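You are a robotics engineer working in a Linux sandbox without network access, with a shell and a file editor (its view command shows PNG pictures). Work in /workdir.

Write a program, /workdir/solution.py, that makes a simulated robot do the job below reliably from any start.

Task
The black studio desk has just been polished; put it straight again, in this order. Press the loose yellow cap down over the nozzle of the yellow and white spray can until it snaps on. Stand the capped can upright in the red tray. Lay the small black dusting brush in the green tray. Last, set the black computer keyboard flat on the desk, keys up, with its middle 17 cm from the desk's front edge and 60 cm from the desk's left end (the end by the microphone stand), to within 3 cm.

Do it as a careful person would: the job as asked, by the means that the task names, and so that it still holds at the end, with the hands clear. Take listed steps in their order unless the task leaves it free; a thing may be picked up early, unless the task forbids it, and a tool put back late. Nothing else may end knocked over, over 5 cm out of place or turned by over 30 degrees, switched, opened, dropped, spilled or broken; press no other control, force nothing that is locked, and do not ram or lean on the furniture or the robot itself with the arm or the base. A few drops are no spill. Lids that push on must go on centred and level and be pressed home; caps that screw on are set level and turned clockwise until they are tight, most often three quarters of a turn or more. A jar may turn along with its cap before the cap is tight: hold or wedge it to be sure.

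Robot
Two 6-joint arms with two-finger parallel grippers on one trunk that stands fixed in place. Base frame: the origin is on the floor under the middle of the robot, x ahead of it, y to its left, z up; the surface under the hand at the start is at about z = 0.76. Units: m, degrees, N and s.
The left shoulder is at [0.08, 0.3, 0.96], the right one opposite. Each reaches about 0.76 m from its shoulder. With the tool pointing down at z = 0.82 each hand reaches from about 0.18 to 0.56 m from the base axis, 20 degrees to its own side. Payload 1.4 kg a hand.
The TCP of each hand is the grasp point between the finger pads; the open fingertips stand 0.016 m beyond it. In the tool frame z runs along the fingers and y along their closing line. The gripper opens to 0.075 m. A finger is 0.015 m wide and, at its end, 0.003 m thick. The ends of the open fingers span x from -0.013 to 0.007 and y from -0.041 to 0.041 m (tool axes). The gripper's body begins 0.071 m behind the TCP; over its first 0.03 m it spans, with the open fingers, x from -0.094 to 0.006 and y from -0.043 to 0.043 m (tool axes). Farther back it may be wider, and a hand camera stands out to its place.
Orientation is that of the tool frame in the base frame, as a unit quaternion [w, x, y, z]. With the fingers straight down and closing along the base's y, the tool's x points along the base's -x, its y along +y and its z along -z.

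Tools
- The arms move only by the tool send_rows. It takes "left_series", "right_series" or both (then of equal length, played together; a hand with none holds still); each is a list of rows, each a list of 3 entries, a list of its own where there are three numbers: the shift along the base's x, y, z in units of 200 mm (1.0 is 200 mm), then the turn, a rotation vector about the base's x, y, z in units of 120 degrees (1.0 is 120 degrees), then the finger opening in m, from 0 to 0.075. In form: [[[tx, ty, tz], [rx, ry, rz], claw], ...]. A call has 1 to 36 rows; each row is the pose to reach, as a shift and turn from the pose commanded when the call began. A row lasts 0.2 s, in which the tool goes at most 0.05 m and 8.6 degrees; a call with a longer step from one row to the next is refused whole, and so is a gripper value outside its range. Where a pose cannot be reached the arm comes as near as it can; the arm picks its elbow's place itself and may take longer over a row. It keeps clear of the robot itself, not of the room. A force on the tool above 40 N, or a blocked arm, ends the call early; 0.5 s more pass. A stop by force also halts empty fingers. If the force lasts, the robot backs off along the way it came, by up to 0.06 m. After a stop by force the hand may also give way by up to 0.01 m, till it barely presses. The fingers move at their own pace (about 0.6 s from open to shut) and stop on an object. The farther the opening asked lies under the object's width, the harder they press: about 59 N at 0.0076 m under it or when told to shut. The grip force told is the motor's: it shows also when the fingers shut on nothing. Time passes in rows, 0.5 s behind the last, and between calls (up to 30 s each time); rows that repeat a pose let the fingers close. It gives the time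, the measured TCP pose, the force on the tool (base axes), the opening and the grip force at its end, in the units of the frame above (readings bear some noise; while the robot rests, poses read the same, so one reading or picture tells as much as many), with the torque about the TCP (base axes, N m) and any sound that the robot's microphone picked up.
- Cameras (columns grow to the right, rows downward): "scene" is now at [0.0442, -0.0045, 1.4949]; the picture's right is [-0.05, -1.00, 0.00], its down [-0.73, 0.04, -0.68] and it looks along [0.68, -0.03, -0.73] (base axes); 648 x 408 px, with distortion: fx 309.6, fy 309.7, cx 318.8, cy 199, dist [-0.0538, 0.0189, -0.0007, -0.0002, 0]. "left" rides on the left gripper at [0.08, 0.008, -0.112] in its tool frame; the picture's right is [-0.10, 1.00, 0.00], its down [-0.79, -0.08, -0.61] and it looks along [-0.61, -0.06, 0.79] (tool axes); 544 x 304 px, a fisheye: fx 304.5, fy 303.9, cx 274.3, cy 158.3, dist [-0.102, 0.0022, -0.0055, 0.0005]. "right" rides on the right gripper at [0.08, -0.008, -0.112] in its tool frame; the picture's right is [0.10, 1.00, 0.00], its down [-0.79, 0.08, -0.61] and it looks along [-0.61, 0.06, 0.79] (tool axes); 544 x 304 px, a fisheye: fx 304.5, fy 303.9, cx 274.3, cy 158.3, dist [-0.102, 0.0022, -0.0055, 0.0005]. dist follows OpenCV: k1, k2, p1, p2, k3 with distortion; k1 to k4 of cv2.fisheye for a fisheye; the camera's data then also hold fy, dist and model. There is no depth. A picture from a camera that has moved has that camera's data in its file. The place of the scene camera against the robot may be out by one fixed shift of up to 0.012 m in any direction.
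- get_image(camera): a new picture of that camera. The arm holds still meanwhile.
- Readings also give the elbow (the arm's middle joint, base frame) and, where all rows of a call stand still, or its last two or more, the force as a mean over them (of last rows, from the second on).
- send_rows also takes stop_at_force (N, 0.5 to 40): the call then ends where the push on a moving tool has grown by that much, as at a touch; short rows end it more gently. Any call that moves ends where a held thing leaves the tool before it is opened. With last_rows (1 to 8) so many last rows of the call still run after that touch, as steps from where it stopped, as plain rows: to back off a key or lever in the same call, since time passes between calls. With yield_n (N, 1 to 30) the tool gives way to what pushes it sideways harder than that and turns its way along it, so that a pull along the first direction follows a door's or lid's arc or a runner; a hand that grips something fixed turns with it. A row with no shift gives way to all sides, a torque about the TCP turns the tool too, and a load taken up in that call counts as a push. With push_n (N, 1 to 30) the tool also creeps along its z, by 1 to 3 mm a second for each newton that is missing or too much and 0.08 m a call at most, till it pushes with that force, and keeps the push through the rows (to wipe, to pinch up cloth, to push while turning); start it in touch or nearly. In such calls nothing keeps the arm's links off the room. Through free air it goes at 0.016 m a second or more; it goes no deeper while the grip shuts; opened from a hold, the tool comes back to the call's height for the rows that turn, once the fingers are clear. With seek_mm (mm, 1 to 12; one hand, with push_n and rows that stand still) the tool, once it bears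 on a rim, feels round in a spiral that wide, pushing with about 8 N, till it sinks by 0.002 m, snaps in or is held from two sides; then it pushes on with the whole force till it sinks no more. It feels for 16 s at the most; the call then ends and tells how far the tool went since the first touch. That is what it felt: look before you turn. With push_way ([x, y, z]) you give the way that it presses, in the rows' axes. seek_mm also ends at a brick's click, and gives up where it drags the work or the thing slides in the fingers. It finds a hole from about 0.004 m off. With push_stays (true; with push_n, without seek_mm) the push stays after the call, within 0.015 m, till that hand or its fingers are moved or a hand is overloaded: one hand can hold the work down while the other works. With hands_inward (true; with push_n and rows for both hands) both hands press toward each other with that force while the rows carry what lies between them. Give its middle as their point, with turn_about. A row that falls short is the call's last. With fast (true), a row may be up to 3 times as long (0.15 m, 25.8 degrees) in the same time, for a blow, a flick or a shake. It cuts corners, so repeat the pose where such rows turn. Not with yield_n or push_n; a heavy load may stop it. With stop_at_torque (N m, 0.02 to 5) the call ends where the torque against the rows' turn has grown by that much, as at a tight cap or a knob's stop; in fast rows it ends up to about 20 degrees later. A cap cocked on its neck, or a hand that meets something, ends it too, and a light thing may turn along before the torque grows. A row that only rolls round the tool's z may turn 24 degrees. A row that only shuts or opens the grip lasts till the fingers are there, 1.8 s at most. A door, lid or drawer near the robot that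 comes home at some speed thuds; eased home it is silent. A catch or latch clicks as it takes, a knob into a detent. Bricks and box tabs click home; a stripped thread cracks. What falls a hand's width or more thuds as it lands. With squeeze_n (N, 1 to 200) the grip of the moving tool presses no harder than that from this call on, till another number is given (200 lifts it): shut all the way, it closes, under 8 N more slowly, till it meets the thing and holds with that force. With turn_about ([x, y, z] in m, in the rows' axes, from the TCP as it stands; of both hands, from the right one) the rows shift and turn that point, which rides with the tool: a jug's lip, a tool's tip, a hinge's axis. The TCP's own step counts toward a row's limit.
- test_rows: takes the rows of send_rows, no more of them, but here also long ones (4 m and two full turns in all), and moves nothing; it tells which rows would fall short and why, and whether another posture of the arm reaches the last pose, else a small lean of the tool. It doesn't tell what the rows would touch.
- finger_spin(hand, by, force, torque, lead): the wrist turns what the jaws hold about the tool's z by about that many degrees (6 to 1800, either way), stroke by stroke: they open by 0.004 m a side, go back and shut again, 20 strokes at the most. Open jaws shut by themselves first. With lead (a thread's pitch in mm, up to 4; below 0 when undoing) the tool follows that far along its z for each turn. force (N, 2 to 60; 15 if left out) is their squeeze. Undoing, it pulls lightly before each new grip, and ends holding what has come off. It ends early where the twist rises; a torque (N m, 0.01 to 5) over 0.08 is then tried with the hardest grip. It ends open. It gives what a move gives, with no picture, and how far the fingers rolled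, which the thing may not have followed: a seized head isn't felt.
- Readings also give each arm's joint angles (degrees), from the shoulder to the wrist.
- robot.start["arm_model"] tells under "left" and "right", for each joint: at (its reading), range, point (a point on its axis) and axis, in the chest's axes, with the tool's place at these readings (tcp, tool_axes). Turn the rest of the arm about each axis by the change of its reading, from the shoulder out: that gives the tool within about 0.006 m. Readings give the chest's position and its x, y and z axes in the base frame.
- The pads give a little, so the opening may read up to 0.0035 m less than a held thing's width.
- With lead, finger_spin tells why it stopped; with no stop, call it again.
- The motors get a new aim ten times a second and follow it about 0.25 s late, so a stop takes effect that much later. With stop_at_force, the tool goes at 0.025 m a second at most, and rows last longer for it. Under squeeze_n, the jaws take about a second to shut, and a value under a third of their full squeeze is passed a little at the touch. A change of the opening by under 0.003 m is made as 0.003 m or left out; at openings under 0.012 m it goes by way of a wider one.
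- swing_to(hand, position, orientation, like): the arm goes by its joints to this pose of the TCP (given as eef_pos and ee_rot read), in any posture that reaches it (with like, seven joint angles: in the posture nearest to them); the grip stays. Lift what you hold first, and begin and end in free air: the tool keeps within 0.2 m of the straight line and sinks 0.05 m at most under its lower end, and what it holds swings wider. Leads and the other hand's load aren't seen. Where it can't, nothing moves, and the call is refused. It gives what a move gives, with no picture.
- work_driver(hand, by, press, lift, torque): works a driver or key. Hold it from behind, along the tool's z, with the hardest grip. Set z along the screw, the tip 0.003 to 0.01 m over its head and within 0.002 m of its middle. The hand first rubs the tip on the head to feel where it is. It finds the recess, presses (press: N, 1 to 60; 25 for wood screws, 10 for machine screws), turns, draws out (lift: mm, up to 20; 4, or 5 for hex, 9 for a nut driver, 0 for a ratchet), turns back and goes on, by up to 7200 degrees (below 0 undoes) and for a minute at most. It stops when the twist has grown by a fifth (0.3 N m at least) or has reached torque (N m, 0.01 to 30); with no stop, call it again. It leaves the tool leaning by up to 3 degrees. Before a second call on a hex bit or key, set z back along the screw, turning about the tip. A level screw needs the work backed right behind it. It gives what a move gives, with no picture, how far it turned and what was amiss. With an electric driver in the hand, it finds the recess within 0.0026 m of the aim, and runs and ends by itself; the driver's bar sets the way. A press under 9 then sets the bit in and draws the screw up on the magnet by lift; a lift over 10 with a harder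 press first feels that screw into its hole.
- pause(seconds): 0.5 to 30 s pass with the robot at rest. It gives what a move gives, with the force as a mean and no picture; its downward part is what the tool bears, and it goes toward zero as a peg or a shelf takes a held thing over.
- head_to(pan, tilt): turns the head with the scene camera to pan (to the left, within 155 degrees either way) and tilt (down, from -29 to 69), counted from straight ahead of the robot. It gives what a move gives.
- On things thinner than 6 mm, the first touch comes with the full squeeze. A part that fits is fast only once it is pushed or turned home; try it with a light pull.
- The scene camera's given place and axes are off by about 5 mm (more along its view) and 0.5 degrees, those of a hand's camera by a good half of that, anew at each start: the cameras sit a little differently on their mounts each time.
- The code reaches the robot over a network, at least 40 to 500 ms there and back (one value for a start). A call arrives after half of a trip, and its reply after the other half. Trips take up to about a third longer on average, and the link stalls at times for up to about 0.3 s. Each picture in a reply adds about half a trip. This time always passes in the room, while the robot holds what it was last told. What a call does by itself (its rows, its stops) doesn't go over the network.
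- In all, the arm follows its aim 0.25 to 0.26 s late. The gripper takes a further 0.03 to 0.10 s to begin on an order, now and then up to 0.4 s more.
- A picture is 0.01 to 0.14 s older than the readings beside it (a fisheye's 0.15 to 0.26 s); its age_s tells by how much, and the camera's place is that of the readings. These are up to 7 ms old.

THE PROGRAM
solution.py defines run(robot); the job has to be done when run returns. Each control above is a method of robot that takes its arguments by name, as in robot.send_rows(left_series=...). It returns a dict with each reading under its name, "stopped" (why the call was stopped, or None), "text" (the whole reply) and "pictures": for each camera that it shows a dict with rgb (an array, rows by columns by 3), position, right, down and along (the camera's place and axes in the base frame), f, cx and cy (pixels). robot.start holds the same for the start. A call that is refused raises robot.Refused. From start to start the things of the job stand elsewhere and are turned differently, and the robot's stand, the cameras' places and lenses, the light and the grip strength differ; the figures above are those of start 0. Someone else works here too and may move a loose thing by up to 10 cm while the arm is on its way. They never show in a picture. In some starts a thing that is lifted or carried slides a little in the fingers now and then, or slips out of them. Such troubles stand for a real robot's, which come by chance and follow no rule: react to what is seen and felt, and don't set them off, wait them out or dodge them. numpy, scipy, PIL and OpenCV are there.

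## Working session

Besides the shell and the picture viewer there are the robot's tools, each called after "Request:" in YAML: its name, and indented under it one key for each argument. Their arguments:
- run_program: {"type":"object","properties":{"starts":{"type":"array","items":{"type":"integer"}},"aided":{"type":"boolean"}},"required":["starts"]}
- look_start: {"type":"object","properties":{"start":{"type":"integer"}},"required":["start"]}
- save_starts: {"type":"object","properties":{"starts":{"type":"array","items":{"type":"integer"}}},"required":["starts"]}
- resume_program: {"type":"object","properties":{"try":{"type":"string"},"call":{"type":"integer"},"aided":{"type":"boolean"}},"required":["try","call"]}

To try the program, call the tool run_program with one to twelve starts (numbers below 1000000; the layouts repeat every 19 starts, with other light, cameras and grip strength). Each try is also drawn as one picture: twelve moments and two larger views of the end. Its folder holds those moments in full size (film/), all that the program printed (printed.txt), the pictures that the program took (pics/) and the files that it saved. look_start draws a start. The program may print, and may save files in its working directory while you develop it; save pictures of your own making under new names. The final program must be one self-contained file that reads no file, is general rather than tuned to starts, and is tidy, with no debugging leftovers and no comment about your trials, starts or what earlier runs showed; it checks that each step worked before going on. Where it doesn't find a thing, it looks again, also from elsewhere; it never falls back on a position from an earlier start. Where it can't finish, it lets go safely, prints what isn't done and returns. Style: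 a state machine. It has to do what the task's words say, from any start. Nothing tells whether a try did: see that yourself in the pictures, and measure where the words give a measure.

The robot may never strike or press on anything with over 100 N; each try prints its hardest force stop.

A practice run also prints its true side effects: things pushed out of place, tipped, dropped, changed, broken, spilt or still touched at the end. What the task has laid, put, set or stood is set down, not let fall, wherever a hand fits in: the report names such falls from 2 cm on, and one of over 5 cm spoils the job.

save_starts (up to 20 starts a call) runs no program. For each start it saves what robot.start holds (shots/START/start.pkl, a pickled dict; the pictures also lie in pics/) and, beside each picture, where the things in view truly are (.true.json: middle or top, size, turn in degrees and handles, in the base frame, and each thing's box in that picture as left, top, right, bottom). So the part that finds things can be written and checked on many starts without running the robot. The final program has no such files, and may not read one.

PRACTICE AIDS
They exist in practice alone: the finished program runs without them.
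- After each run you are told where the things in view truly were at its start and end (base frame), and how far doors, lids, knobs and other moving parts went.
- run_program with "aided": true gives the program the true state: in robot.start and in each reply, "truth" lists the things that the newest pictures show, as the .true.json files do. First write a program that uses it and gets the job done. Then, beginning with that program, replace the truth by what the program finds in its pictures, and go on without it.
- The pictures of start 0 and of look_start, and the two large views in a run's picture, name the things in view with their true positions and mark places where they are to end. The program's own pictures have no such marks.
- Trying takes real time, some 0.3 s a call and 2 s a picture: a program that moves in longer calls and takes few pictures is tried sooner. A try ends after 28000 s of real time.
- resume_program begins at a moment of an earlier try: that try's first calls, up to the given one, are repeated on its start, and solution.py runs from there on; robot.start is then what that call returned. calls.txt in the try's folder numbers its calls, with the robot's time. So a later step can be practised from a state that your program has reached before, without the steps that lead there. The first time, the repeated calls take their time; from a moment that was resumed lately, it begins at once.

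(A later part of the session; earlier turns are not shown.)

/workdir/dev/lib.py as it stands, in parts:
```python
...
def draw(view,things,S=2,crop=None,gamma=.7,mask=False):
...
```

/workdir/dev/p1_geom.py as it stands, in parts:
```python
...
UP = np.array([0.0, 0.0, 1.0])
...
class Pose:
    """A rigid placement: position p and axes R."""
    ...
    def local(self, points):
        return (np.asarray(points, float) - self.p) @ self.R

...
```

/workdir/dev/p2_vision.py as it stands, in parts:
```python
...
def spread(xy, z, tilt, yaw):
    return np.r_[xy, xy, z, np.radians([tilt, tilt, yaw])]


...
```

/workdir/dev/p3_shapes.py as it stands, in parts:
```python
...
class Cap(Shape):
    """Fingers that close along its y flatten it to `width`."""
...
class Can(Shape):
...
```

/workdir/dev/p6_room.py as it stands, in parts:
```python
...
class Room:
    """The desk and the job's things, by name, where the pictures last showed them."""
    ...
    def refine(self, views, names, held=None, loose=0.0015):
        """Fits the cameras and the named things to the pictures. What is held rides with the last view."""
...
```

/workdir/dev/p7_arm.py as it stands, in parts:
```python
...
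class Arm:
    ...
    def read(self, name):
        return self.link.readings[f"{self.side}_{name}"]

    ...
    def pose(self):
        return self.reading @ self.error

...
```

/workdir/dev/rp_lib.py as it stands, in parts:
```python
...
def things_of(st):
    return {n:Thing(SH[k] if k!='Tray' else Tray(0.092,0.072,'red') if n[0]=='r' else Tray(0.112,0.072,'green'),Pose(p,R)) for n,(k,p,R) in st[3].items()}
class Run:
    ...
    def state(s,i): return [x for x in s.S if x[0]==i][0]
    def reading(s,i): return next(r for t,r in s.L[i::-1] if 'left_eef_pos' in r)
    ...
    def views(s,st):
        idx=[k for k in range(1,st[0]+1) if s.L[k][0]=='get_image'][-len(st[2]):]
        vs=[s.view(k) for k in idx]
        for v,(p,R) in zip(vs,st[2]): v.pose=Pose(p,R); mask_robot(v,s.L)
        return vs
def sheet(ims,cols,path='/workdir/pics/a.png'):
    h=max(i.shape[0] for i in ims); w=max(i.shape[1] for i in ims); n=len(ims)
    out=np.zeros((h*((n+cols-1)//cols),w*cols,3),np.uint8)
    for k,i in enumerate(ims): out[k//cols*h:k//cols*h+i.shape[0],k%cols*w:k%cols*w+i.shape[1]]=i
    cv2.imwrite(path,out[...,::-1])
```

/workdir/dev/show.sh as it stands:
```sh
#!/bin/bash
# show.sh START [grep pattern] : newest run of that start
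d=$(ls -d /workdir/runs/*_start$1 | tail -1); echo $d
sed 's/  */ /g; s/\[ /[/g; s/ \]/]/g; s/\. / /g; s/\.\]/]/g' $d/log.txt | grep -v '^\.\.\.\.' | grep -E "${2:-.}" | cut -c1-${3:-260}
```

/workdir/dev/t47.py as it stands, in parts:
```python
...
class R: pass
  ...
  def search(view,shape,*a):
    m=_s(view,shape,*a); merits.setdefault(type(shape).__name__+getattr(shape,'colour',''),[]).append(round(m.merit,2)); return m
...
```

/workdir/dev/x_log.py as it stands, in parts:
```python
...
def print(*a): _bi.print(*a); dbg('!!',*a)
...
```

View /workdir/pics/a.png

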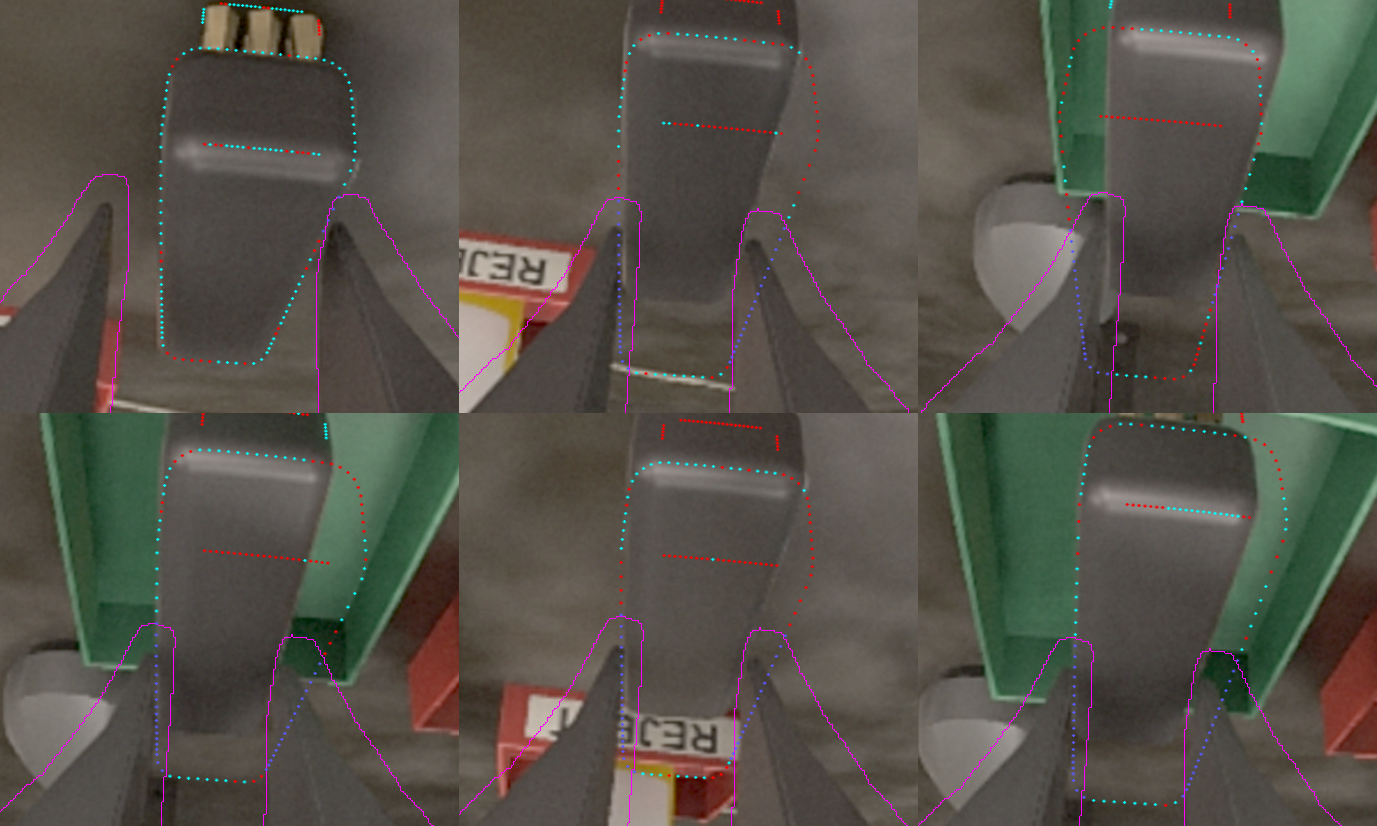

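```bash
cd /workdir/dev; ./show.sh 70 . 200 | awk '/== take_cap/{f=1} f' | grep -v "^ *[0-9]* r .*F \[" | head -120
```

```text
== take_cap 16 t 20.9
== fetch_can 16 t 20.9
 18 r [483 -58 954] miss [0.1 1.8 -1.7 -0.1 0.4 0.1] w74.9
 L 20 err [8.1 -8.4 6.1 -0.3 4.5 2.1] can [519 -35 760] 1.0/1.0 cap [405 -90 760] 1.0/0.0 bru [336 -184 760] 0.9/0.0 
 21 r [488 -53 945] miss [0.4 -0 -0.8 0.2 -0.2 -0.2] w74.9
 22 r [499 -46 921] miss [3.2 1.1 3.5 0.3 -0.5 -0.2] w74.9
 23 r [502 -44 926] miss [0.3 -0.7 -1 -0.2 0.1 0.3] w74.9
 L 25 err [8.2 -8.4 6.4 -0.4 4.3 1.9] can [519 -35 760] 1.0/1.0 cap [405 -90 760] 1.0/0.0 bru [336 -184 760] 0.9/0.0 
 26 r [520 -36 904] miss [-1 0.6 -1.6 0.2 0.3 -0.1] w74.9
 L 28 err [8.1 -7.4 6.4 -0.5 4.4 1.9] can [518 -35 760] 1.0/1.0 cap [405 -90 760] 1.0/0.0 bru [336 -184 760] 1.0/0.0 
 30 r [514 -35 914] miss [3.7 1 13.5 0.9 -1.5 0] w55.1
 L 32 err [6.7 -7.5 0.9 -0.6 4.7 2] can [505 -39 775] 1.0/1.0 tilt 2.4 cap [405 -90 760] 1.0/0.0 bru [336 -183 760] 1.0/0.0 inhand [94 1.1 108.9]
== put_down 33 t 38.2
 34 r [441 -219 933] miss [-1.6 -0.8 -4.3 -0.3 -0.1 -0.1] w55.1
 L 36 err [9.1 -1 6.5 -1.6 3.8 1.8] can [439 -206 784] 1.0/1.0 tilt 1.1 cap [405 -91 760] 1.0/1.0 red [537 -220 760] 1.0/0.7 gre [486 -338 760] 0.0/0.8 bru [336 -183 760] 1.0/0.0 inhand [95 1.1 108.5]
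 37 r [438 -218 916] miss [1 -2.2 2.3 -0 -0 -0.3] w55.1
 38 r [439 -221 915] miss [0.7 1.1 -0.5 -0 -0 0.3] w55.1
 39 r [438 -221 910] miss [1 0.8 0.3 -0.1 -0.1 0.1] w55.1
 40 r [439 -221 907] miss [0.2 1 -1.3 -0 0.1 0.3] w55.1
 42 r [438 -222 903] miss [-1.3 -0.7 -1.6 -0.1 0.4 0.1] w55.1
 44 r [407 -232 958] miss [-7.3 -0.5 -9.9 -0.4 2.2 0.3] w74.9
== survey 45 t 53.5
 46 r [318 -449 1001] miss [2 -0.9 -0.9 -0.1 0.2 -0.2] w74.9
 S {'can': (433, -218, 159), 'cap': (405, -91, 159), 'red tray': (538, -221, -89), 'green tray': (486, -340, 0), 'brush': (337, -183, -90), 'keyboard': (378, 216, -1), 'desk': (297, 813, 0)} off [0.09
== take_cap 54 t 65.6
 56 r [382 -105 849] miss [-0.5 -0.1 -0 -0 0 0.4] w74.9
 L 59 err [3.8 -9.3 1.5 -0.6 4.2 1.9] can [433 -217 760] 0.0/1.0 cap [405 -91 760] 1.0/1.0 red [538 -221 760] 0.0/0.9 bru [337 -183 760] 1.0/0.0 
 60 r [377 -108 850] miss [2.2 2 3.3 0.4 -0.5 0] w74.9
 61 r [390 -98 816] miss [3.7 0.6 0.4 0.1 -0.3 0.1] w74.9
 62 r [395 -98 817] miss [-0.7 0.3 0.1 0.1 0.3 -0.1] w74.9
 L 64 err [4.2 -7.7 1.7 -0.4 4.2 1.7] can [434 -217 760] 0.0/1.0 cap [404 -91 760] 0.9/1.0 red [538 -221 760] 0.0/1.0 
 65 r [406 -90 791] miss [-2 -0.9 -1.7 0.1 -0 -0.2] w74.9
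 L 67 err [4 -7.7 1.1 -0.5 4.2 1.7] can [434 -217 760] 0.0/1.0 cap [404 -91 760] 1.0/1.0 red [537 -221 760] 0.0/1.0 bru? [337 -183 760] 1.0/1.0 
 69 r [406 -90 828] miss [-1.6 -0.6 2.5 -0.1 -0 -0.2] w50.2
 L 71 err [4.2 -7.6 2 -0.5 4.4 1.8] can [434 -217 760] 0.0/1.0 cap [397 -91 797] 1.0/1.0 tilt 0.6 red [537 -221 760] 0.0/1.0 inhand [19.4 3.6 23.8]
== bring_cap 72 t 87.1
 73 r [381 -232 999] miss [2.3 -0.3 -0 -0.2 -0.1 0.4] w49.5
 L 75 err [3.3 0.4 3.1 -1.1 4 1.9] can [433 -217 760] 1.0/1.0 cap [370 -221 970] 1.0/1.0 tilt 1.0 red [538 -221 760] 1.0/0.9 gre [486 -340 760] 1.0/1.0 bru [337 -183 760] 1.0/0.0 inhand [20.9 3.6 21.7
 76 r [447 -217 999] miss [-4.4 -1.4 -0.9 -0.2 0.5 -0.1] w49.5
 77 r [444 -219 999] miss [-1.1 0.2 -1 -0.1 -0 -0.1] w49.5
 L 79 err [3.3 0.3 4.5 -1.2 3.9 2.5] can [433 -218 760] 1.0/0.9 cap [434 -217 969] 1.0/1.0 tilt 0.8 red [538 -221 760] 1.0/1.0 gre [486 -340 760] 1.0/0.9 bru [337 -183 760] 1.0/0.0 inhand [21.3 3.5 21
 80 r [439 -220 970] miss [3.3 0.4 -0.5 -0.1 -0.2 0.1] w54.1
 81 r [444 -220 967] miss [-1.3 0 2.4 0.1 -0.2 -0] w54.1
== seat_cap 82 t 98.3
 L 83 err [3.4 -0.8 3.1 -1.4 3.9 2.2] can [433 -218 760] 1.0/1.0 cap [433 -219 939] 1.0/1.0 tilt 0.6 red [537 -222 760] 1.0/1.0 gre [486 -340 760] 1.0/0.9 bru [337 -183 760] 1.0/0.0 inhand [21.3 3.5 2
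 84 r [443 -220 962] miss [0.2 0.8 1.4 0.1 -0.3 -0.2] w54.1
 85 r [442 -220 962] miss [0.3 0.6 1.4 0.1 -0.2 -0] w54.1
 L 88 err [4.6 -0.9 1.4 -1.1 3.6 2.1] can [434 -218 760] 1.0/1.0 cap [429 -219 930] 0.6/1.0 tilt 0.6 red [537 -221 760] 1.0/1.0 gre [486 -340 760] 1.0/0.9 bru [337 -183 760] 1.0/0.0 inhand [21.9 3.6 2
 89 r [441 -220 972] miss [-0.7 0.2 -2.1 -0 0.4 -0] w53.8
 L 91 err [5 -1.5 3.2 -1.1 4 2.1] can [435 -218 760] 1.0/1.0 cap [430 -219 942] 1.0/1.0 tilt 0.3 red [537 -222 760] 1.0/1.0 gre [486 -340 760] 1.0/1.0 bru [336 -183 760] 1.0/0.0 inhand [22.1 3.5 20.9]
 92 r [446 -218 969] miss [-0.6 -1 -5.2 0.1 0.9 0] w53.8
 93 r [444 -219 961] miss [1 0.4 2.4 0.3 -0.5 0.1] w53.8
 94 r [445 -219 964] miss [0.2 0.3 -1 0.1 0.2 -0.1] w53.8
 L 97 err [4.9 -2 1.8 -1.5 3.7 1.8] can [436 -215 760] 1.0/1.0 cap [432 -217 929] 0.9/1.0 tilt 1.0 red [536 -222 760] 1.0/1.0 gre [486 -341 760] 1.0/0.9 bru [336 -183 760] 1.0/0.0 inhand [22.2 3.5 20.
 98 r [443 -217 971] miss [-0.8 -1.5 -1.7 -0.6 0.4 -0.2] w53.8
 L 100 err [5.5 -1.8 3.5 -1.3 4 2] can [436 -215 760] 1.0/1.0 cap [433 -216 941] 1.0/1.0 tilt 0.8 red [536 -223 760] 1.0/1.0 gre [485 -341 760] 1.0/0.9 bru [336 -183 760] 1.0/0.0 inhand [22.5 3.5 21]
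 101 r [446 -216 962] miss [0.7 0.1 1.8 -0.1 0 0.4] w53.8
 102 r [445 -217 962] miss [1 1.1 1.9 0.3 -0.1 -0.4] w53.8
 103 r [446 -216 964] miss [-0 0.2 0.1 0.2 -0.4 -0.3] w53.8
 L 106 err [5.9 -2 1.5 -1.1 3.7 1.9] can [437 -214 760] 1.0/1.0 cap [433 -216 929] 0.6/1.0 tilt 0.3 red [536 -223 760] 1.0/0.9 gre [485 -341 760] 1.0/0.9 bru [336 -184 760] 1.0/0.0 inhand [23 3.5 20.2
 107 r [445 -218 969] miss [-1.1 0.5 0.2 0 0.4 0.1] w53.8
 L 109 err [6.6 -1.5 3.2 -1.3 4 2] can [438 -214 760] 1.0/1.0 cap [434 -216 939] 1.0/1.0 tilt 0.5 red [536 -223 760] 1.0/1.0 gre [485 -342 760] 1.0/0.9 bru [336 -183 760] 1.0/0.0 inhand [23.2 3.5 20.3
 110 r [449 -215 967] miss [-0.7 -0.1 -3.7 -0.1 0.3 0.1] w53.8
 111 r [447 -215 962] miss [1.8 0.4 1.7 0.1 -0.2 0.1] w53.8
 112 r [448 -215 962] miss [-0.1 0.1 2.1 0.2 -0.8 0] w53.8
 113 r [450 -215 966] miss [-1.7 0.2 -1.9 -0.1 0.4 0.1] w53.8
 114 r [447 -215 965] miss [1 0.5 -1.3 -0.2 0.4 -0.1] w53.8
!! seat_cap: the cap does not sit squarely on the can
== back_off 116 t 126.2
 116 r [451 -214 998] miss [-3.1 -0.1 -1.4 -0.3 0.5 0] w53.8
== survey 117 t 127.8
 118 r [327 -457 1008] miss [0 -1 -1 0.1 -0.2 -0.1] w53.8
 S {'cap': (320, -449, -30), 'keyboard': (378, 216, -1), 'desk': (296, 813, 0), 'can': (440, -214, 161), 'red tray': (539, -223, -90), 'green tray': (485, -341, 0), 'brush': (336, -185, -91)} off [0.0
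== bring_cap 123 t 135.7
 124 r [391 -224 996] miss [1.3 -3.5 2.2 0 -0.1 0.5] w50.5
 L 126 err [4.5 -1.4 5.7 -0.7 3.9 2.6] cap [371 -226 971] 0.6/1.0 tilt 3.1 can [440 -213 760] 1.0/0.9 red [538 -223 760] 1.0/0.9 gre [486 -341 760] 1.0/1.0 bru [336 -185 760] 1.0/0.0 inhand [31.6 2.4 
 127 r [465 -213 993] miss [-1.7 2 -0.5 0.1 0.7 -0.4] w50.5
 L 129 err [3 1.5 5.4 -0.3 3.9 2.3] cap [442 -213 972] 0.7/1.0 tilt 2.2 can [441 -214 760] 1.0/0.0 red [538 -223 760] 1.0/1.0 gre [485 -342 760] 1.0/0.0 bru [336 -185 760] 1.0/0.0 inhand [31.4 2.5 8.3
 130 r [463 -210 963] miss [2.2 -0.8 -0.9 -0.4 -0.3 -0.5] w50.5
 131 r [463 -212 960] miss [2.1 0.6 2.2 -0 -0.6 -0.1] w50.5
 132 r [463 -212 961] miss [1.7 0.8 1 0.1 -0.5 0.1] w50.5
 133 r [464 -211 961] miss [0.9 -0.2 0.5 0 -0.2 0.1] w50.5
== seat_cap 134 t 148.3
 L 135 err [7.3 -1.6 1.1 -1.2 3.3 2.2] cap [434 -218 942] 0.3/1.0 tilt 0.9 can [441 -213 760] 0.9/1.0 red [537 -223 760] 1.0/1.0 gre [485 -341 760] 1.0/0.9 bru [337 -185 760] 1.0/0.0 inhand [31.5 2.5 
 136 r [469 -212 961] miss [-3.1 0.4 -5.1 -0.2 0.7 0] w50.5
 137 r [469 -212 961] miss [-3.5 0.2 -4.9 -0.1 0.9 0.1] w50.5
 138 r [465 -213 957] miss [1 1.3 -1.6 0.1 -0.3 0.1] w50.5
 139 r [465 -212 957] miss [0.4 1.1 -0.9 0.2 0 0.1] w50.5
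 140 r [465 -211 957] miss [0.4 -0.2 -0.9 -0 0.1 0.1] w50.5
 L 143 err [14.7 -2.8 -3 -0.8 1.2 1.3] cap [436 -215 934] 0.2/1.0 tilt 0.5 can [444 -212 760] 0.9/1.0 red [536 -223 760] 1.0/1.0 gre [485 -342 760] 1.0/0.9 bru [337 -185 760] 1.0/0.0 inhand [36.1 2.7 
 144 r [464 -213 966] miss [0.8 0.4 2.5 0.1 -0.4 -0.1] w50.5
 L 146 err [3.8 -0.4 5.5 0.1 4.2 2.2] cap [446 -210 944] 0.9/1.0 tilt 6.2 can [443 -213 760] 0.9/0.5 red [537 -223 760] 1.0/1.0 gre [485 -342 760] 1.0/0.0 bru [337 -185 760] 1.0/0.0 inhand [36.9 2.6 4
 147 r [472 -210 962] miss [-0.8 -0.5 -3.4 -0.3 0.6 -0] w50.5
 148 r [472 -211 960] miss [-0.9 0.1 -0.8 0 0.6 0.2] w50.5
 149 r [475 -210 960] miss [-3.3 -0.7 -1.1 0 0.5 -0] w50.5
 150 r [472 -209 961] miss [-0.7 -1.2 -2.2 -0 0.4 -0.3] w50.5
 151 r [472 -211 960] miss [-1.1 -0 -0.9 -0.1 0.3 0] w50.5
 L 154 err [11 3.7 8.2 0.2 1.9 1.4] cap [443 -210 928] 1.0/1.0 tilt 1.2 can [444 -213 760] 1.0/0.6 red [537 -223 760] 1.0/0.8 gre [484 -342 760] 1.0/0.0 bru [336 -186 760] 1.0/0.0 inhand [41.2 2.6 -0.
 155 r [471 -208 959] miss [4.4 1.9 5.6 0.4 -1.4 0.2] w50.2
 L 157 err [4.8 1 7.7 -0.1 4.3 2.2] cap [440 -213 940] 0.8/1.0 tilt 8.4 can [442 -213 760] 1.0/0.6 red [538 -223 760] 1.0/1.0 gre [484 -342 760] 1.0/0.0 bru [337 -186 760] 1.0/0.0 inhand [42.4 2.4 -0.
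 158 r [474 -210 965] miss [-0.6 -1.4 -1.7 -0.3 0.4 -0.5] w50.2
 159 r [474 -211 964] miss [-0.9 -0.6 -0.4 -0.2 0.4 -0.1] w50.2
 160 r [474 -211 964] miss [-0.8 -0.8 -0.6 -0.2 0.3 -0.1] w50.2
 161 r [473 -212 965] miss [0 0.1 -1.5 0.2 0.1 -0] w50.2
 L 164 err [9.4 7.5 2.9 -0.4 3.6 2.6] cap [438 -206 934] 0.9/1.0 tilt 3.7 can [443 -214 760] 1.0/0.2 red [538 -223 760] 1.0/0.0 gre [484 -342 760] 1.0/0.0 bru [336 -186 760] 1.0/0.0 inhand [46.3 2.6 -
 165 r [473 -206 970] miss [2 1.4 5 0.7 -1 0.3] w50.2
 L 167 err [5 3.7 6.3 -0.4 3.5 2.3] cap [441 -211 942] 1.0/1.0 tilt 6.1 can [443 -214 760] 0.9/0.0 red [538 -223 760] 0.9/0.0 gre? [484 -342 760] 0.7/0.0 bru [336 -186 760] 1.0/0.0 inhand [47 2.6 -6.1
 168 r [476 -211 972] miss [0.6 -1.7 -4.1 -0.7 0.3 -0.4] w49.8
 169 r [481 -210 971] miss [-4 -2.8 -3.1 -0.6 1.2 -0.3] w49.8
 170 r [480 -211 972] miss [-2.9 -1 -3.7 -0.5 0.8 0] w49.8
 171 r [478 -212 971] miss [-0.9 -0.7 -3.1 -0.2 0.6 0] w49.8
 172 r [478 -213 970] miss [-1.2 0.5 -2.1 -0.2 0.4 0.2] w49.8
!! seat_cap: the cap does not sit squarely on the can
== back_off 174 t 183.9
 174 r [476 -216 993] miss [7.4 6.5 16.5 1.9 -3.4 0.4] w49.8
== survey 175 t 185.7
 176 r [347 -473 1006] miss [-1.4 1.2 5.7 -0.5 -0.9 0.1] w49.8
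 S {'cap': (321, -451, -30), 'keyboard': (378, 216, -1), 'desk': (297, 813, 0), 'can': (441, -214, 161), 'red tray': (538, -223, 83), 'green tray': (485, -342, 0), 'brush': (336, -187, -91)} off [0.09
== bring_cap 181 t 193.5
 182 r [414 -226 1002] miss [2.8 -0.4 -0.1 0.4 -0 0.4] w49.8
```

```bash
cd /workdir/dev; ulimit -v 3000000; cat > t76.py <<'E'
# t76.py NAME RUN:idx ... : zoomed hand views of a held thing
from rp_lib import *
ims=[]; name=sys.argv[1]
for a in sys.argv[2:]:
    run,i=a.split(':'); R=Run(run); st=R.state(int(i)); T=things_of(st); v=R.views(st)[1]
    if name=='cap': T['cap'].shape=Cap(v.reading['right_grip_width']-0.0003)
    ims.append(draw(v,[T[n] for n in (name,'can') if n in T],S=1.5,crop=(120,20,440,304),mask=False,gamma=.8))
sheet(ims,3)
E
python t76.py cap 034_start70:71 034_start70:83 034_start70:88 034_start70:91 034_start70:126 034_start70:146; for s in 57 59 68 69 71 72 74 75; do ./show.sh $s . 260 | grep -A1 "== seat_cap" | tail -1 | sed 's/.*inhand/inhand/';  ./show.sh $s . 260 | awk '/== bring_cap/{f=1} /== press_cap/{f=0} f' | grep -o "w[0-9.]*$" | tr '\n' ' '; echo; done
```

```text
inhand [21 2.1 28]
w51.0 w55.2 w55.2 w55.2 w55.2 w55.2 w55.2 
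inhand [13.6 -0.2 22.7]
w51.3 w51.3 w51.3 w55.5 w55.5 w55.5 
inhand [13.5 0.3 23.8]
w51.4 w55.7 w55.7 w55.7 w55.7 w55.7 
inhand [17.8 -1.2 23.8]
w50.9 w50.9 w55.3 w55.4 w55.4 w55.4 w55.4 w55.4 w55.4 w55.4 w55.4 
inhand [17.6 -0 22.1]
w51.7 w51.7 w55.2 w55.2 w55.2 w55.2 w55.2 w55.2 
inhand [10.3 -1.6 27.7]
w51.5 w51.5 w56.1 w56.1 w56.1 
inhand [20.6 2.1 19.1]
w51.8 w51.8 w56.0 w56.0 w56.0 w56.0 w56.0 w56.0 w56.0 w56.0 
inhand [14.4 2.7 26.3]
w52.8 w52.8 w56.0 w56.0 w56.0 
```

View /workdir/pics/a.png

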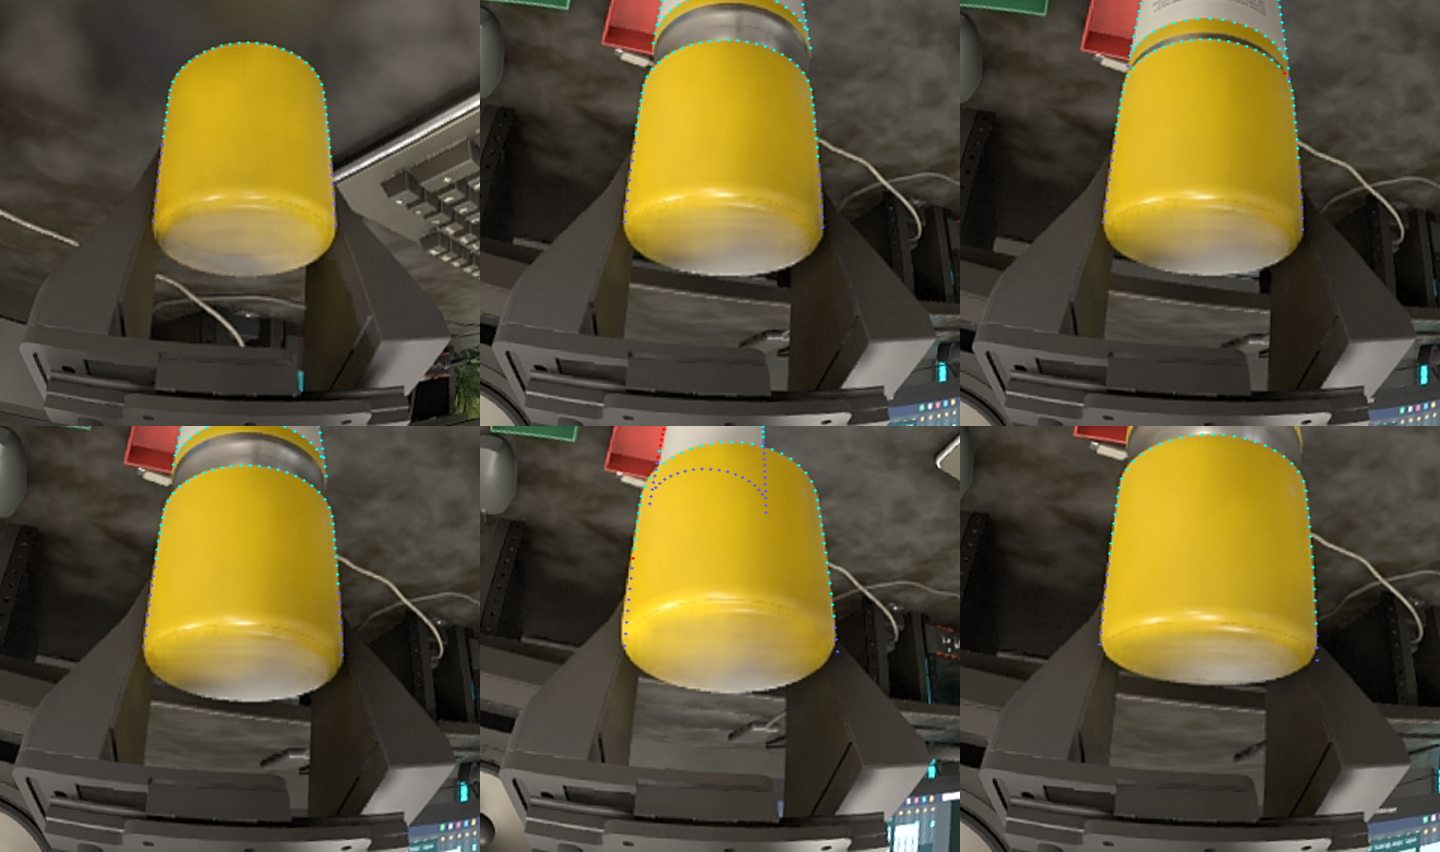

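```bash
cd /workdir/dev; cat > t77.py <<'E'
import glob,re,numpy as np
for d in sorted(glob.glob('/workdir/runs/03[0-4]*')):
    try: L=open(d+'/log.txt').read().split('\n')
    except: continue
    st=None; out=[]; w=None; prev=None; first=None
    for k,l in enumerate(L):
        if l.startswith('=='): st=l.split()[1]
        m=re.search(r' w([\d.]+)',l)
        if m and ' r [' in l: w=float(m.group(1))
        if l.startswith(' L'):
            g=lambda n:(lambda m: np.array(m.group(1).split(),float) if m else None)(re.search(n+r'[?!]? \[([-\d ]+)\]',l))
            cap,can=g('cap'),g('can'); ih=re.search(r'inhand \[([^\]]*)\]',l)
            if st=='take_cap' and cap is not None:
                if ih and prev is not None: first=(w,(cap-prev)[:2],ih.group(1))
                prev=cap
            if st=='seat_cap' and cap is not None and can is not None: last=(w,(cap-can),ih.group(1))
            if st=='press_cap' and cap is not None and can is not None and ih:
                print(d[-12:],'lift',first,'| seat',last,'| snap',w,cap-can,ih.group(1)); break
E
python t77.py | sed 's/array//g; s/ \+/ /g' | cut -c1-210
```

```text
(no output)
```

```bash
cd /workdir/dev; ./show.sh 57 . 250 | awk '/== seat_cap/{f=1} /== stand_can/{f=0} f' | grep -v " F \[" ; cat x_dbg.py
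```

```text
== seat_cap 80 t 107.0
 L 81 err [-2.4 -3.2 1.9 -1.9 -0.3 2.9] can [361 -256 760] 1.0/1.0 cap [361 -257 941] 1.0/1.0 tilt 1.2 red [538 -131 760] 1.0/1.0 gre [488 -250 760] 0.9/1.0 bru [417 -145 760] 1.0/0.8 inhand [21 2.1 28]
 82 r [366 -258 967] miss [0.3 0.8 1.6 0.1 -0.2 -0] w55.2
 83 r [366 -258 972] miss [0.8 0.4 -3 0.1 0.3 -0.1] w55.2
 84 r [366 -258 969] miss [0.5 0.5 -0.1 0.1 -0.2 0.2] w55.2
 L 87 err [-2.9 -3.9 0.6 -1.9 -0.2 2.9] can [360 -255 760] 1.0/1.0 cap [358 -256 927] 0.8/1.0 tilt 0.7 red [538 -132 760] 1.0/1.0 gre [488 -250 760] 1.0/1.0 bru [417 -145 760] 1.0/0.8 inhand [21.1 2 27.7]
== press_cap 88 t 113.0
 ** 96 ['heard: snap']
 99 r [365 -259 960] miss [0.1 1.1 -0.7 0.2 0.1 0.1] w54.9
 L 101 err [-3.3 -2.5 0.7 -1.6 -0.3 2.5] can [360 -255 760] 1.0/1.0 cap [357 -256 927] 0.5/0.9 tilt 1.1 red [538 -132 760] 1.0/1.0 gre [488 -250 760] 0.8/1.0 bru [417 -145 760] 1.0/0.8 inhand [21.8 1.9 25.9]
== lift_can 102 t 128.0
 L 104 err [-2.3 -4.3 2 -2.1 -0.2 2.8] can [364 -252 775] 1.0/1.0 tilt 1.1 red [538 -132 760] 1.0/1.0 gre [488 -250 760] 1.0/1.0 bru [417 -145 760] 1.0/0.8 inhand [95.2 1.3 175.2]
_look=Job.look
STATE=[]
def _dump(self,views,tag):
    STATE.append((len(LOG)-1,tag,[(v.pose.p,v.pose.R) for v in views],{n:(type(t.shape).__name__,t.pose.p,t.pose.R) for n,t in self.room.things.items()}))
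def _lk(self):
    views=_look(self); room=self.room; out=''
    for n in room.small:
        t=room[n]
        if max(t.in_sight(v) for v in views)<0.1 and n!=self.held: continue
        out+=f" {n[:3]}{'' if room.shows(n,views) else '!' if room.lacks(n,views) else '?'} {(t.pose.p*1000).round().astype(int)} {t.support(views[0]):.1f}/{t.support(views[1]):.1f}"+(f" tilt {t.pose.tilt:.1f}" if n==self.held else '')
    dbg('   L',len(LOG)-1,'err',pr(self.right.error.minus(Pose())),out,'inhand '+str((self.hold.pose.p*1000).round(1)) if self.held else '')
    _dump(self,views,'look'); return views
Job.look=_lk
def _wrap(name):
    f=getattr(Job,name)
    def g(self):
        dbg('==',name,len(LOG),'t',self.link.readings['time_s']); r=f(self)
        if name=='survey':
            dbg('   S',{n:(*(t.pose.p[:2]*1000).round().astype(int).tolist(),round(t.pose.yaw)) for n,t in self.room.things.items()},'off',self.keyboard_off()[:2] if 'keyboard' in self.room else None,'spare %.4f %.4f'%(self.spare_in('red tray','can'),self.spare_in('green tray','brush')))
        return r
    setattr(Job,name,g)
for _n in 'survey fetch_can take_cap bring_cap seat_cap press_cap take_can lift_can stand_can take_brush lay_brush shift_keyboard back_off put_down finish give_up'.split(): _wrap(_n)
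def run(robot):
    try: Job(robot).run()
    except Exception:
        dbg(_tb.format_exc()); raise
    finally:
        save(); _pk.dump(STATE,open('state.pkl','wb'))
```

```bash
cd /workdir/dev; sed -i "s/if l.startswith(' L')/if l.strip().startswith('L ')/" t77.py; python t77.py | sed 's/array//g; s/ \+/ /g; s/\.,/,/g; s/\. / /g' | cut -c1-200
```

```text
/033_start55 lift (51.0, ([-2, -1.]), '22.4 1.4 20.9') | seat (55.3, ([ -2, 0, 166.]), '22.5 1.4 20.4') | snap 55.2 [ -3 -1 165.] 22.6 1.4 20 
/033_start57 lift (51.6, ([-3, 2.]), '16.7 2.6 24.7') | seat (55.2, ([ -2, -1, 167.]), '19.1 2.4 22.2') | snap 55.2 [ -3 -1 166.] 19.1 2.4 21.1
/033_start58 lift (51.0, ([-4, -3.]), '16.9 -0.7 23.5') | seat (54.9, ([ -3, 0, 167.]), '17.2 -0.7 22.3') | snap 54.7 [ -3 -1 166.] 17.6 -0.7 20.9
/033_start60 lift (51.2, ([-3, -5.]), '25.1 -1.9 19.8') | seat (55.1, ([ -2, -1, 166.]), '25.6 -1.9 18.1') | snap 55.1 [ -4 -1 166.] 25.8 -1.9 17.7
/033_start61 lift (50.9, ([-3, -3.]), '13.2 -0.7 23.9') | seat (55.1, ([ -2, 0, 166.]), '13.4 -0.8 23.9') | snap 55.1 [ -2 0 158.] 16.5 -0.8 30.2
/033_start62 lift (52.1, ([-4, -2.]), '13.7 -0.8 27.4') | seat (55.9, ([ -1, 0, 166.]), '13.4 -0.6 27 ') | snap 55.6 [ -1 -1 166.] 14.2 -0.8 25.8
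/033_start63 lift (51.8, ([-2, 2.]), '10.8 2.5 24.9') | seat (55.8, ([ -1, -1, 166.]), '11.1 2.4 24.6') | snap 55.7 [ -1 -1 158.] 14.1 2.3 31.5
/033_start64 lift (51.3, ([-4, 1.]), '20.7 -1.8 21.6') | seat (55.1, ([ -2, 0, 166.]), '23.2 -1.4 19.1') | snap 54.8 [ -4 -1 165.] 23.1 -1.6 18.1
/033_start65 lift (51.7, ([-1, -3.]), '11 -2.7 25.9') | seat (55.9, ([ -2, 0, 166.]), '11.2 -2.8 25.1') | snap 55.8 [ -2 -1 167.] 11.3 -2.7 24.2
/033_start66 lift (51.0, ([-1, -1.]), '14.1 -0.8 25.1') | seat (55.5, ([ -1, -1, 165.]), '14.2 -0.8 25.8') | snap 55.2 [ -2 -1 165.] 14.7 -0.8 24 
/033_start67 lift (51.5, ([-2, -2.]), '13.8 -1 26.8') | seat (56.2, ([ 0, 0, 166.]), '13.6 -1.1 26.5') | snap 56.0 [ -2 0 165.] 13.8 -1.1 25.6
/033_start73 lift (51.7, ([-2, -2.]), '12.1 0.9 24.1') | seat (56.0, ([ -1, -1, 166.]), '12.1 0.8 24.3') | snap 56.0 [ -2 0 165.] 12.1 0.9 23.7
/034_start48 lift (51.8, ([-2, -2.]), '14.3 1.2 24.2') | seat (55.0, ([ -2, -1, 167.]), '15.9 1.1 22.8') | snap 55.0 [ -4 -2 167.] 16 1.1 21.9
/034_start57 lift (51.6, ([-4, 0.]), '17.4 2.6 24.4') | seat (55.2, ([ -2, -1, 167.]), '21.1 2 27.7') | snap 54.9 [ -3 -1 167.] 21.8 1.9 25.9
/034_start59 lift (51.3, ([-2, -1.]), '13.4 -0.3 23.8') | seat (55.5, ([ -1, 0, 167.]), '13.5 -0.3 22.6') | snap 55.5 [ -2 -1 166.] 13.4 -0.2 22.2
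/034_start64 lift (51.0, ([-1, -5.]), '21.6 -1.4 19.9') | seat (55.1, ([ -2, 0, 166.]), '22.9 -1.4 18.2') | snap 54.8 [ -3 -1 165.] 22.5 -1.5 16.6
/034_start68 lift (51.4, ([-3, 1.]), '13.4 0.2 23.8') | seat (55.7, ([ -1, 0, 166.]), '13.3 0.2 23.6') | snap 55.4 [ -2 0 166.] 13.5 0.2 22.4
/034_start69 lift (50.9, ([-2, -3.]), '17.6 -1.2 23.8') | seat (55.4, ([ -1, -1, 166.]), '17.8 -1.2 23.7') | snap 55.3 [ -2 -1 165.] 18.1 -1.3 22.2
/034_start71 lift (51.7, ([-2, -2.]), '17.2 0.1 22.4') | seat (55.2, ([ -1, -1, 166.]), '17.5 -0 21.6') | snap 55.2 [ -2 -1 166.] 17.6 -0.1 20.5
/034_start72 lift (51.5, ([0, 0.]), '10.2 -1.5 27.7') | seat (56.1, ([ -1, -1, 166.]), '10 -1.6 27.3') | snap 55.8 [ -2 0 167.] 10.3 -1.6 25.5
/034_start74 lift (51.8, ([-2, 0.]), '20.6 2.2 19.6') | seat (56.0, ([ -1, 0, 165.]), '20.2 2 19.5') | snap 56.0 [ -2 0 165.] 20.4 2.1 18.8
/034_start75 lift (52.8, ([-3, 2.]), '14 2.8 27.3') | seat (56.0, ([ 0, 0, 166.]), '14.5 2.8 26 ') | snap 56.0 [ -1 0 165.] 14.6 2.8 25.8
/034_start76 lift (51.9, ([ 0, -2.]), '15.8 -0.7 23.9') | seat (55.6, ([ -1, -1, 166.]), '15.7 -0.7 24.3') | snap 55.4 [ -2 0 166.] 16.3 -0.8 21.7
```

```bash
cd /workdir/dev; ulimit -v 3000000; cat > t78.py <<'E'
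import glob,re
from rp_lib import *
def refit(R,st,shape):
    T=things_of(st); vs=R.views(st); room=Room(); room.things=T; T['cap'].shape=shape
    vs[0].spread=spread(0.002,0.002,0.15,0.15); vs[1].spread=spread(0.004,0.003,1.2,1.2)
    for v in vs: v.prior=v.pose
    for _ in range(2): room.refine(vs,room.small,'cap')
    return T,vs
def capw(w,grow=1.0):
    c=Cap(); c.solid=c.solid*[grow,w/2/Cap.radius,1]; return c
rows=[]
for d in sorted(glob.glob('/workdir/runs/034*')):
    L=open(d+'/log.txt').read().split('\n'); st=None; ids={}
    for l in L:
        if l.startswith('=='): st=l.split()[1]
        if l.strip().startswith('L '):
            i=int(l.split()[1])
            if st=='take_cap' and 'lift' not in ids: ids['lift' if 'inhand' in l else 'pre']=i
            if st=='press_cap' and 'snap' not in ids: ids['snap']=i
    R=Run(d.split('/')[-1]); pre=R.state(ids['pre']); tool=Pose(*pre[2][1]); p0=tool.local(pre[3]['cap'][1])
    out=f"{d[-2:]} w {R.reading(ids['lift'])['right_grip_width']*1e3:.1f} lift"
    for w in (0.051,0.052,0.053):
        T,vs=refit(R,R.state(ids['lift']),capw(w)); e=(vs[1].pose.local(T['cap'].pose.p)-p0)*1e3
        out+=f" [{e[0]:.1f} {e[2]:.1f}]"
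    if 'snap' in ids:
        out+=' snap'
        for w in (0.0558,0.0566):
            T,vs=refit(R,R.state(ids['snap']),capw(w)); e=(T['cap'].pose.p-T['can'].pose.p-Can.seat*UP)*1e3
            out+=f" {e.round(1)}"
    print(out,flush=True)
E
timeout 500 python t78.py
```

```text
48 w 51.8 lift [0.9 -2.9] [-0.3 0.1] [-1.4 2.8] snap [-1.9 -0.6  1.9] [-0.6 -0.2  1. ]
57 w 51.6 lift [2.2 -1.9] [1.2 0.6] [0.2 3.6] snap [-1.1 -0.4  0.2] [-0.1 -0.1 -0.8]
59 w 51.3 lift [3.0 -1.9] [1.9 0.6] [0.7 3.3] snap [-1.3 -0.2  0.8] [ 0.   0.  -0.1]
64 w 51.0 lift [2.8 -3.1] [1.7 -0.3] [0.7 2.3] snap [-1.  -0.2 -0.3] [ 0.3  0.  -0.9]
68 w 51.4 lift [1.7 -2.9] [0.5 -0.4] [-0.6 2.2] snap [-0.9 -0.   0.9] [ 0.4 -0.1 -0.5]
69 w 50.9 lift [4.0 -1.1] [2.9 1.6] [1.7 4.5] snap [-1.  -0.6  0.4] [ 0.3  0.  -0.5]
70 w 50.2 lift [3.0 -1.9] [2.0 0.9] [1.1 3.7]
71 w 51.7 lift [3.5 -4.3] [2.5 -2.0] [1.4 0.6] snap [-1.2 -0.6  0.6] [ 0.2 -0.1  0.1]
72 w 51.5 lift [-0.3 -2.2] [-1.4 0.4] [-2.7 2.9] snap [-1.9 -0.7  2.5] [-0.8 -0.3  1.3]
74 w 51.8 lift [1.4 -2.3] [0.4 0.3] [-0.7 2.8] snap [-1.4 -0.3  0.4] [ 0.4  0.1 -0.6]
75 w 52.8 lift [2.6 -3.5] [1.5 -1.0] [0.3 1.5] snap [-0.9 -0.4 -0.1] [ 0.3  0.1 -0.9]
76 w 51.9 lift [2.9 -3.6] [1.8 -1.0] [0.6 1.6] snap [-1.3 -0.4  1.2] [ 0.4  0.  -0.2]
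```

```bash
cd /workdir/dev; for s in 69 75; do ./show.sh $s . 250 | grep -B7 -A3 '!! stand_can' ; done; ./show.sh 76 . 250 | awk '/== take_brush/{f=1} f' | grep -v " r \[" | head -40
```

```text
== lift_can 107 t 111.8
 107 r [448 -140 969] miss [-2.4 0.5 -0.6 -0.1 0.2 0.2] F [0 0 2] w55.3
 L 109 err [-3.5 5.5 -2.3 0.6 -1.2 0.9] can [447 -142 775] 1.0/1.0 tilt 0.4 red [528 -115 760] 0.7/0.2 gre [485 -246 760] 1.0/0.0 bru [384 -95 760] 1.0/0.0 inhand [104 -1.6 164]
 110 r [446 -141 998] miss [-0.5 0.7 1.3 -0.1 0 -0.2] F [0 0 2] w55.3
== stand_can 111 t 115.7
 112 r [527 -113 1002] miss [1.7 -0.3 -2.6 -0.2 0.3 0.5] F [0 0 2] w55.3
 L 114 err [-3.9 5.1 -2 1 -0.6 0.7] can [529 -117 807] 1.0/1.0 tilt 0.7 red? [528 -115 760] 0.1/0.0 gre [485 -245 760] 0.9/0.0 bru [384 -95 760] 1.0/0.0 inhand [102.7 -1.8 164.2]
!! stand_can: the red tray is not where it should be
== back_off 115 t 117.1
 115 r [529 -113 1018] miss [-1 0.2 2.4 0.4 -0.3 -0.1] F [0 0 2] w55.3
== survey 116 t 118.7
== lift_can 96 t 130.8
 96 r [436 -207 969] miss [-1.5 0 -1 -0 0.2 0] F [0 0 2] w56.0
 L 98 err [3 -0.1 -6.1 -1.1 0.7 -1.8] can [433 -204 776] 1.0/1.0 tilt 0.5 red? [520 -210 760] 0.5/0.6 gre [476 -345 760] 1.0/1.0 bru? [393 -255 760] 0.7/0.0 inhand [87.5 3.2 173.5]
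 99 r [433 -207 997] miss [1.1 -0.3 2.1 -0.2 0.1 -0] F [0 0 2] w56.0
== stand_can 100 t 136.6
 101 r [522 -212 1002] miss [-1 -0.4 -2.5 0.2 0.3 0.1] F [0 0 2] w56.0
 L 103 err [1.8 0.5 -5 -0.8 0.8 -1.7] can [524 -209 808] 1.0/1.0 tilt 0.8 red? [520 -210 760] 0.1/0.0 gre [476 -345 760] 0.9/0.0 bru [393 -256 760] 1.0/0.0 inhand [86.8 3.1 173.1]
!! stand_can: the red tray is not where it should be
== back_off 104 t 138.6
 104 r [524 -211 1020] miss [-0.8 -0.2 0.2 0 0.2 0.1] F [0 0 2] w56.0
== survey 105 t 141.2
== take_brush 130 t 145.5
 L 134 err [-4.9 -3.5 1.5 -1.5 -0.2 2.2] can [544 -127 763] 1.0/0.9 red [543 -128 760] 1.0/1.0 gre [493 -248 760] 0.0/1.0 bru! [425 -144 760] 0.5/0.2 
!! take_brush: the brush is not where it should be
== back_off 136 t 156.3
== survey 136 t 156.3
 S {'keyboard': (422, 459, 0), 'desk': (303, 902, 0), 'can': (545, -127, 160), 'red tray': (543, -127, -89), 'green tray': (494, -248, 0), 'brush': (377, -207, 32)} off [0.0541 -0.1561] spare 0.0064 -0.1099
== take_brush 142 t 166.4
 L 146 err [-6.2 -3 0.9 -1.4 -0.5 2.2] can [544 -126 763] 1.0/1.0 red [543 -128 760] 1.0/0.9 gre [493 -248 760] 0.9/0.9 bru [377 -207 760] 1.0/0.7 
 L 150 err [-5.7 -3.3 1.5 -1.4 -0.8 2.1] can [544 -126 763] 1.0/0.9 red [544 -128 760] 1.0/0.8 gre [493 -248 760] 0.9/1.0 bru [377 -207 760] 0.0/0.9 
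 L 153 err [-5.2 -3.8 0.8 -1.4 -0.7 2.1] can [544 -126 763] 1.0/1.0 red [544 -128 760] 0.9/0.8 gre [493 -248 760] 0.9/1.0 bru [377 -207 760] 0.0/1.0 
 ** 155 stopped in row 5 (right hand): the held thing left the tool; the commanded pose is now the measured one []
!! take_brush: the right arm was hindered: stopped in row 5 (right hand): the held thing left the tool; the commanded pose is now the measured one
== back_off 157 t 187.1
== survey 160 t 191.8
 L 170 err [-5.8 -2.7 1.8 -2.2 -0.6 2.1] can [544 -126 763] 1.0/1.0 red [544 -127 760] 1.0/1.0 gre [495 -247 760] 1.0/0.9 
 S {'keyboard': (422, 459, 0), 'desk': (303, 902, 0), 'can': (544, -126, 160), 'red tray': (544, -127, -89), 'green tray': (495, -247, 0), 'brush': (617, -301, -10)} off [0.0541 -0.1559] spare 0.0081 -0.1174
== take_brush 171 t 206.7
 L 175 err [-8.7 4.6 2.3 -1.8 0.3 2.4] can [544 -126 763] 1.0/1.0 red [544 -127 760] 0.9/0.9 gre [494 -248 760] 0.9/1.0 bru? [616 -301 760] 1.0/0.4 
!! take_brush: the brush is not where it should be
== back_off 177 t 218.5
== survey 177 t 218.5
 L 187 err [-6.3 -1.7 1.5 -2 -0.6 2.3] can [544 -126 763] 1.0/1.0 red [543 -127 760] 0.9/1.0 gre [494 -248 760] 1.0/1.0 
 S {'keyboard': (422, 459, 0), 'desk': (302, 902, 0), 'can': (544, -126, 160), 'red tray': (543, -127, -89), 'green tray': (494, -248, 0), 'brush': (394, -225, 34)} off [0.0541 -0.1564] spare 0.0077 -0.0939
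== take_brush 188 t 233.6
 L 192 err [-10.3 -2 0.6 -1.4 -0.5 2.2] can [544 -126 763] 1.0/1.0 red [543 -127 760] 0.8/0.7 gre [496 -248 760] 0.9/0.9 bru? [392 -225 760] 0.7/0.4 
!! take_brush: the brush is not where it should be
== back_off 194 t 244.7
== survey 194 t 244.7
 L 204 err [-6.3 -2.1 1.2 -2 -0.6 2.2] can [544 -127 763] 1.0/1.0 red [542 -127 760] 1.0/0.8 gre [495 -248 760] 1.0/0.9 
 L 209 err [-7.6 2.3 2.7 -2.5 -0.9 1.9] can [544 -126 763] 1.0/1.0 red [543 -128 760] 1.0/1.0 gre [495 -249 760] 1.0/1.0 
 L 214 err [-6.6 -4 2.3 -1.7 0 2.6] can [544 -126 763] 0.0/1.0 red [543 -128 760] 0.0/0.9 gre [495 -248 760] 0.0/1.0 
 S {'keyboard': (422, 459, 0), 'desk': (303, 903, 0), 'can': (544, -126, 160), 'red tray': (543, -128, -90), 'green tray': (495, -248, 0), 'brush': (396, -222, 38)} off [0.054 -0.1559] spare 0.0073 -0.0906
== take_brush 215 t 270.7
 L 219 err [-11.2 -5.9 1.2 -2.4 -0.5 1.9] can [544 -126 763] 1.0/1.0 red [543 -128 760] 0.9/0.9 gre [495 -247 760] 0.9/0.7 bru [394 -223 760] 0.8/0.5 
 L 223 err [-8.7 -5.3 0.3 -1.8 -0.9 2] can [544 -126 763] 1.0/1.0 red [543 -128 760] 1.0/1.0 gre [496 -247 760] 0.7/1.0 bru? [393 -223 760] 0.0/0.6 
!! take_brush: the brush is not where it should be
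== back_off 225 t 284.5
== survey 225 t 284.5
 L 235 err [-7.2 -2.3 1.4 -2.2 -0.3 1.9] can [544 -126 763] 1.0/1.0 red [544 -127 760] 0.9/1.0 gre [495 -247 760] 1.0/0.9 
 S {'keyboard': (422, 459, 0), 'desk': (303, 903, 0), 'can': (544, -126, 160), 'red tray': (544, -127, -89), 'green tray': (495, -247, 0), 'brush': (607, -74, 74)} off [0.054 -0.1557] spare 0.0079 -0.1880
```

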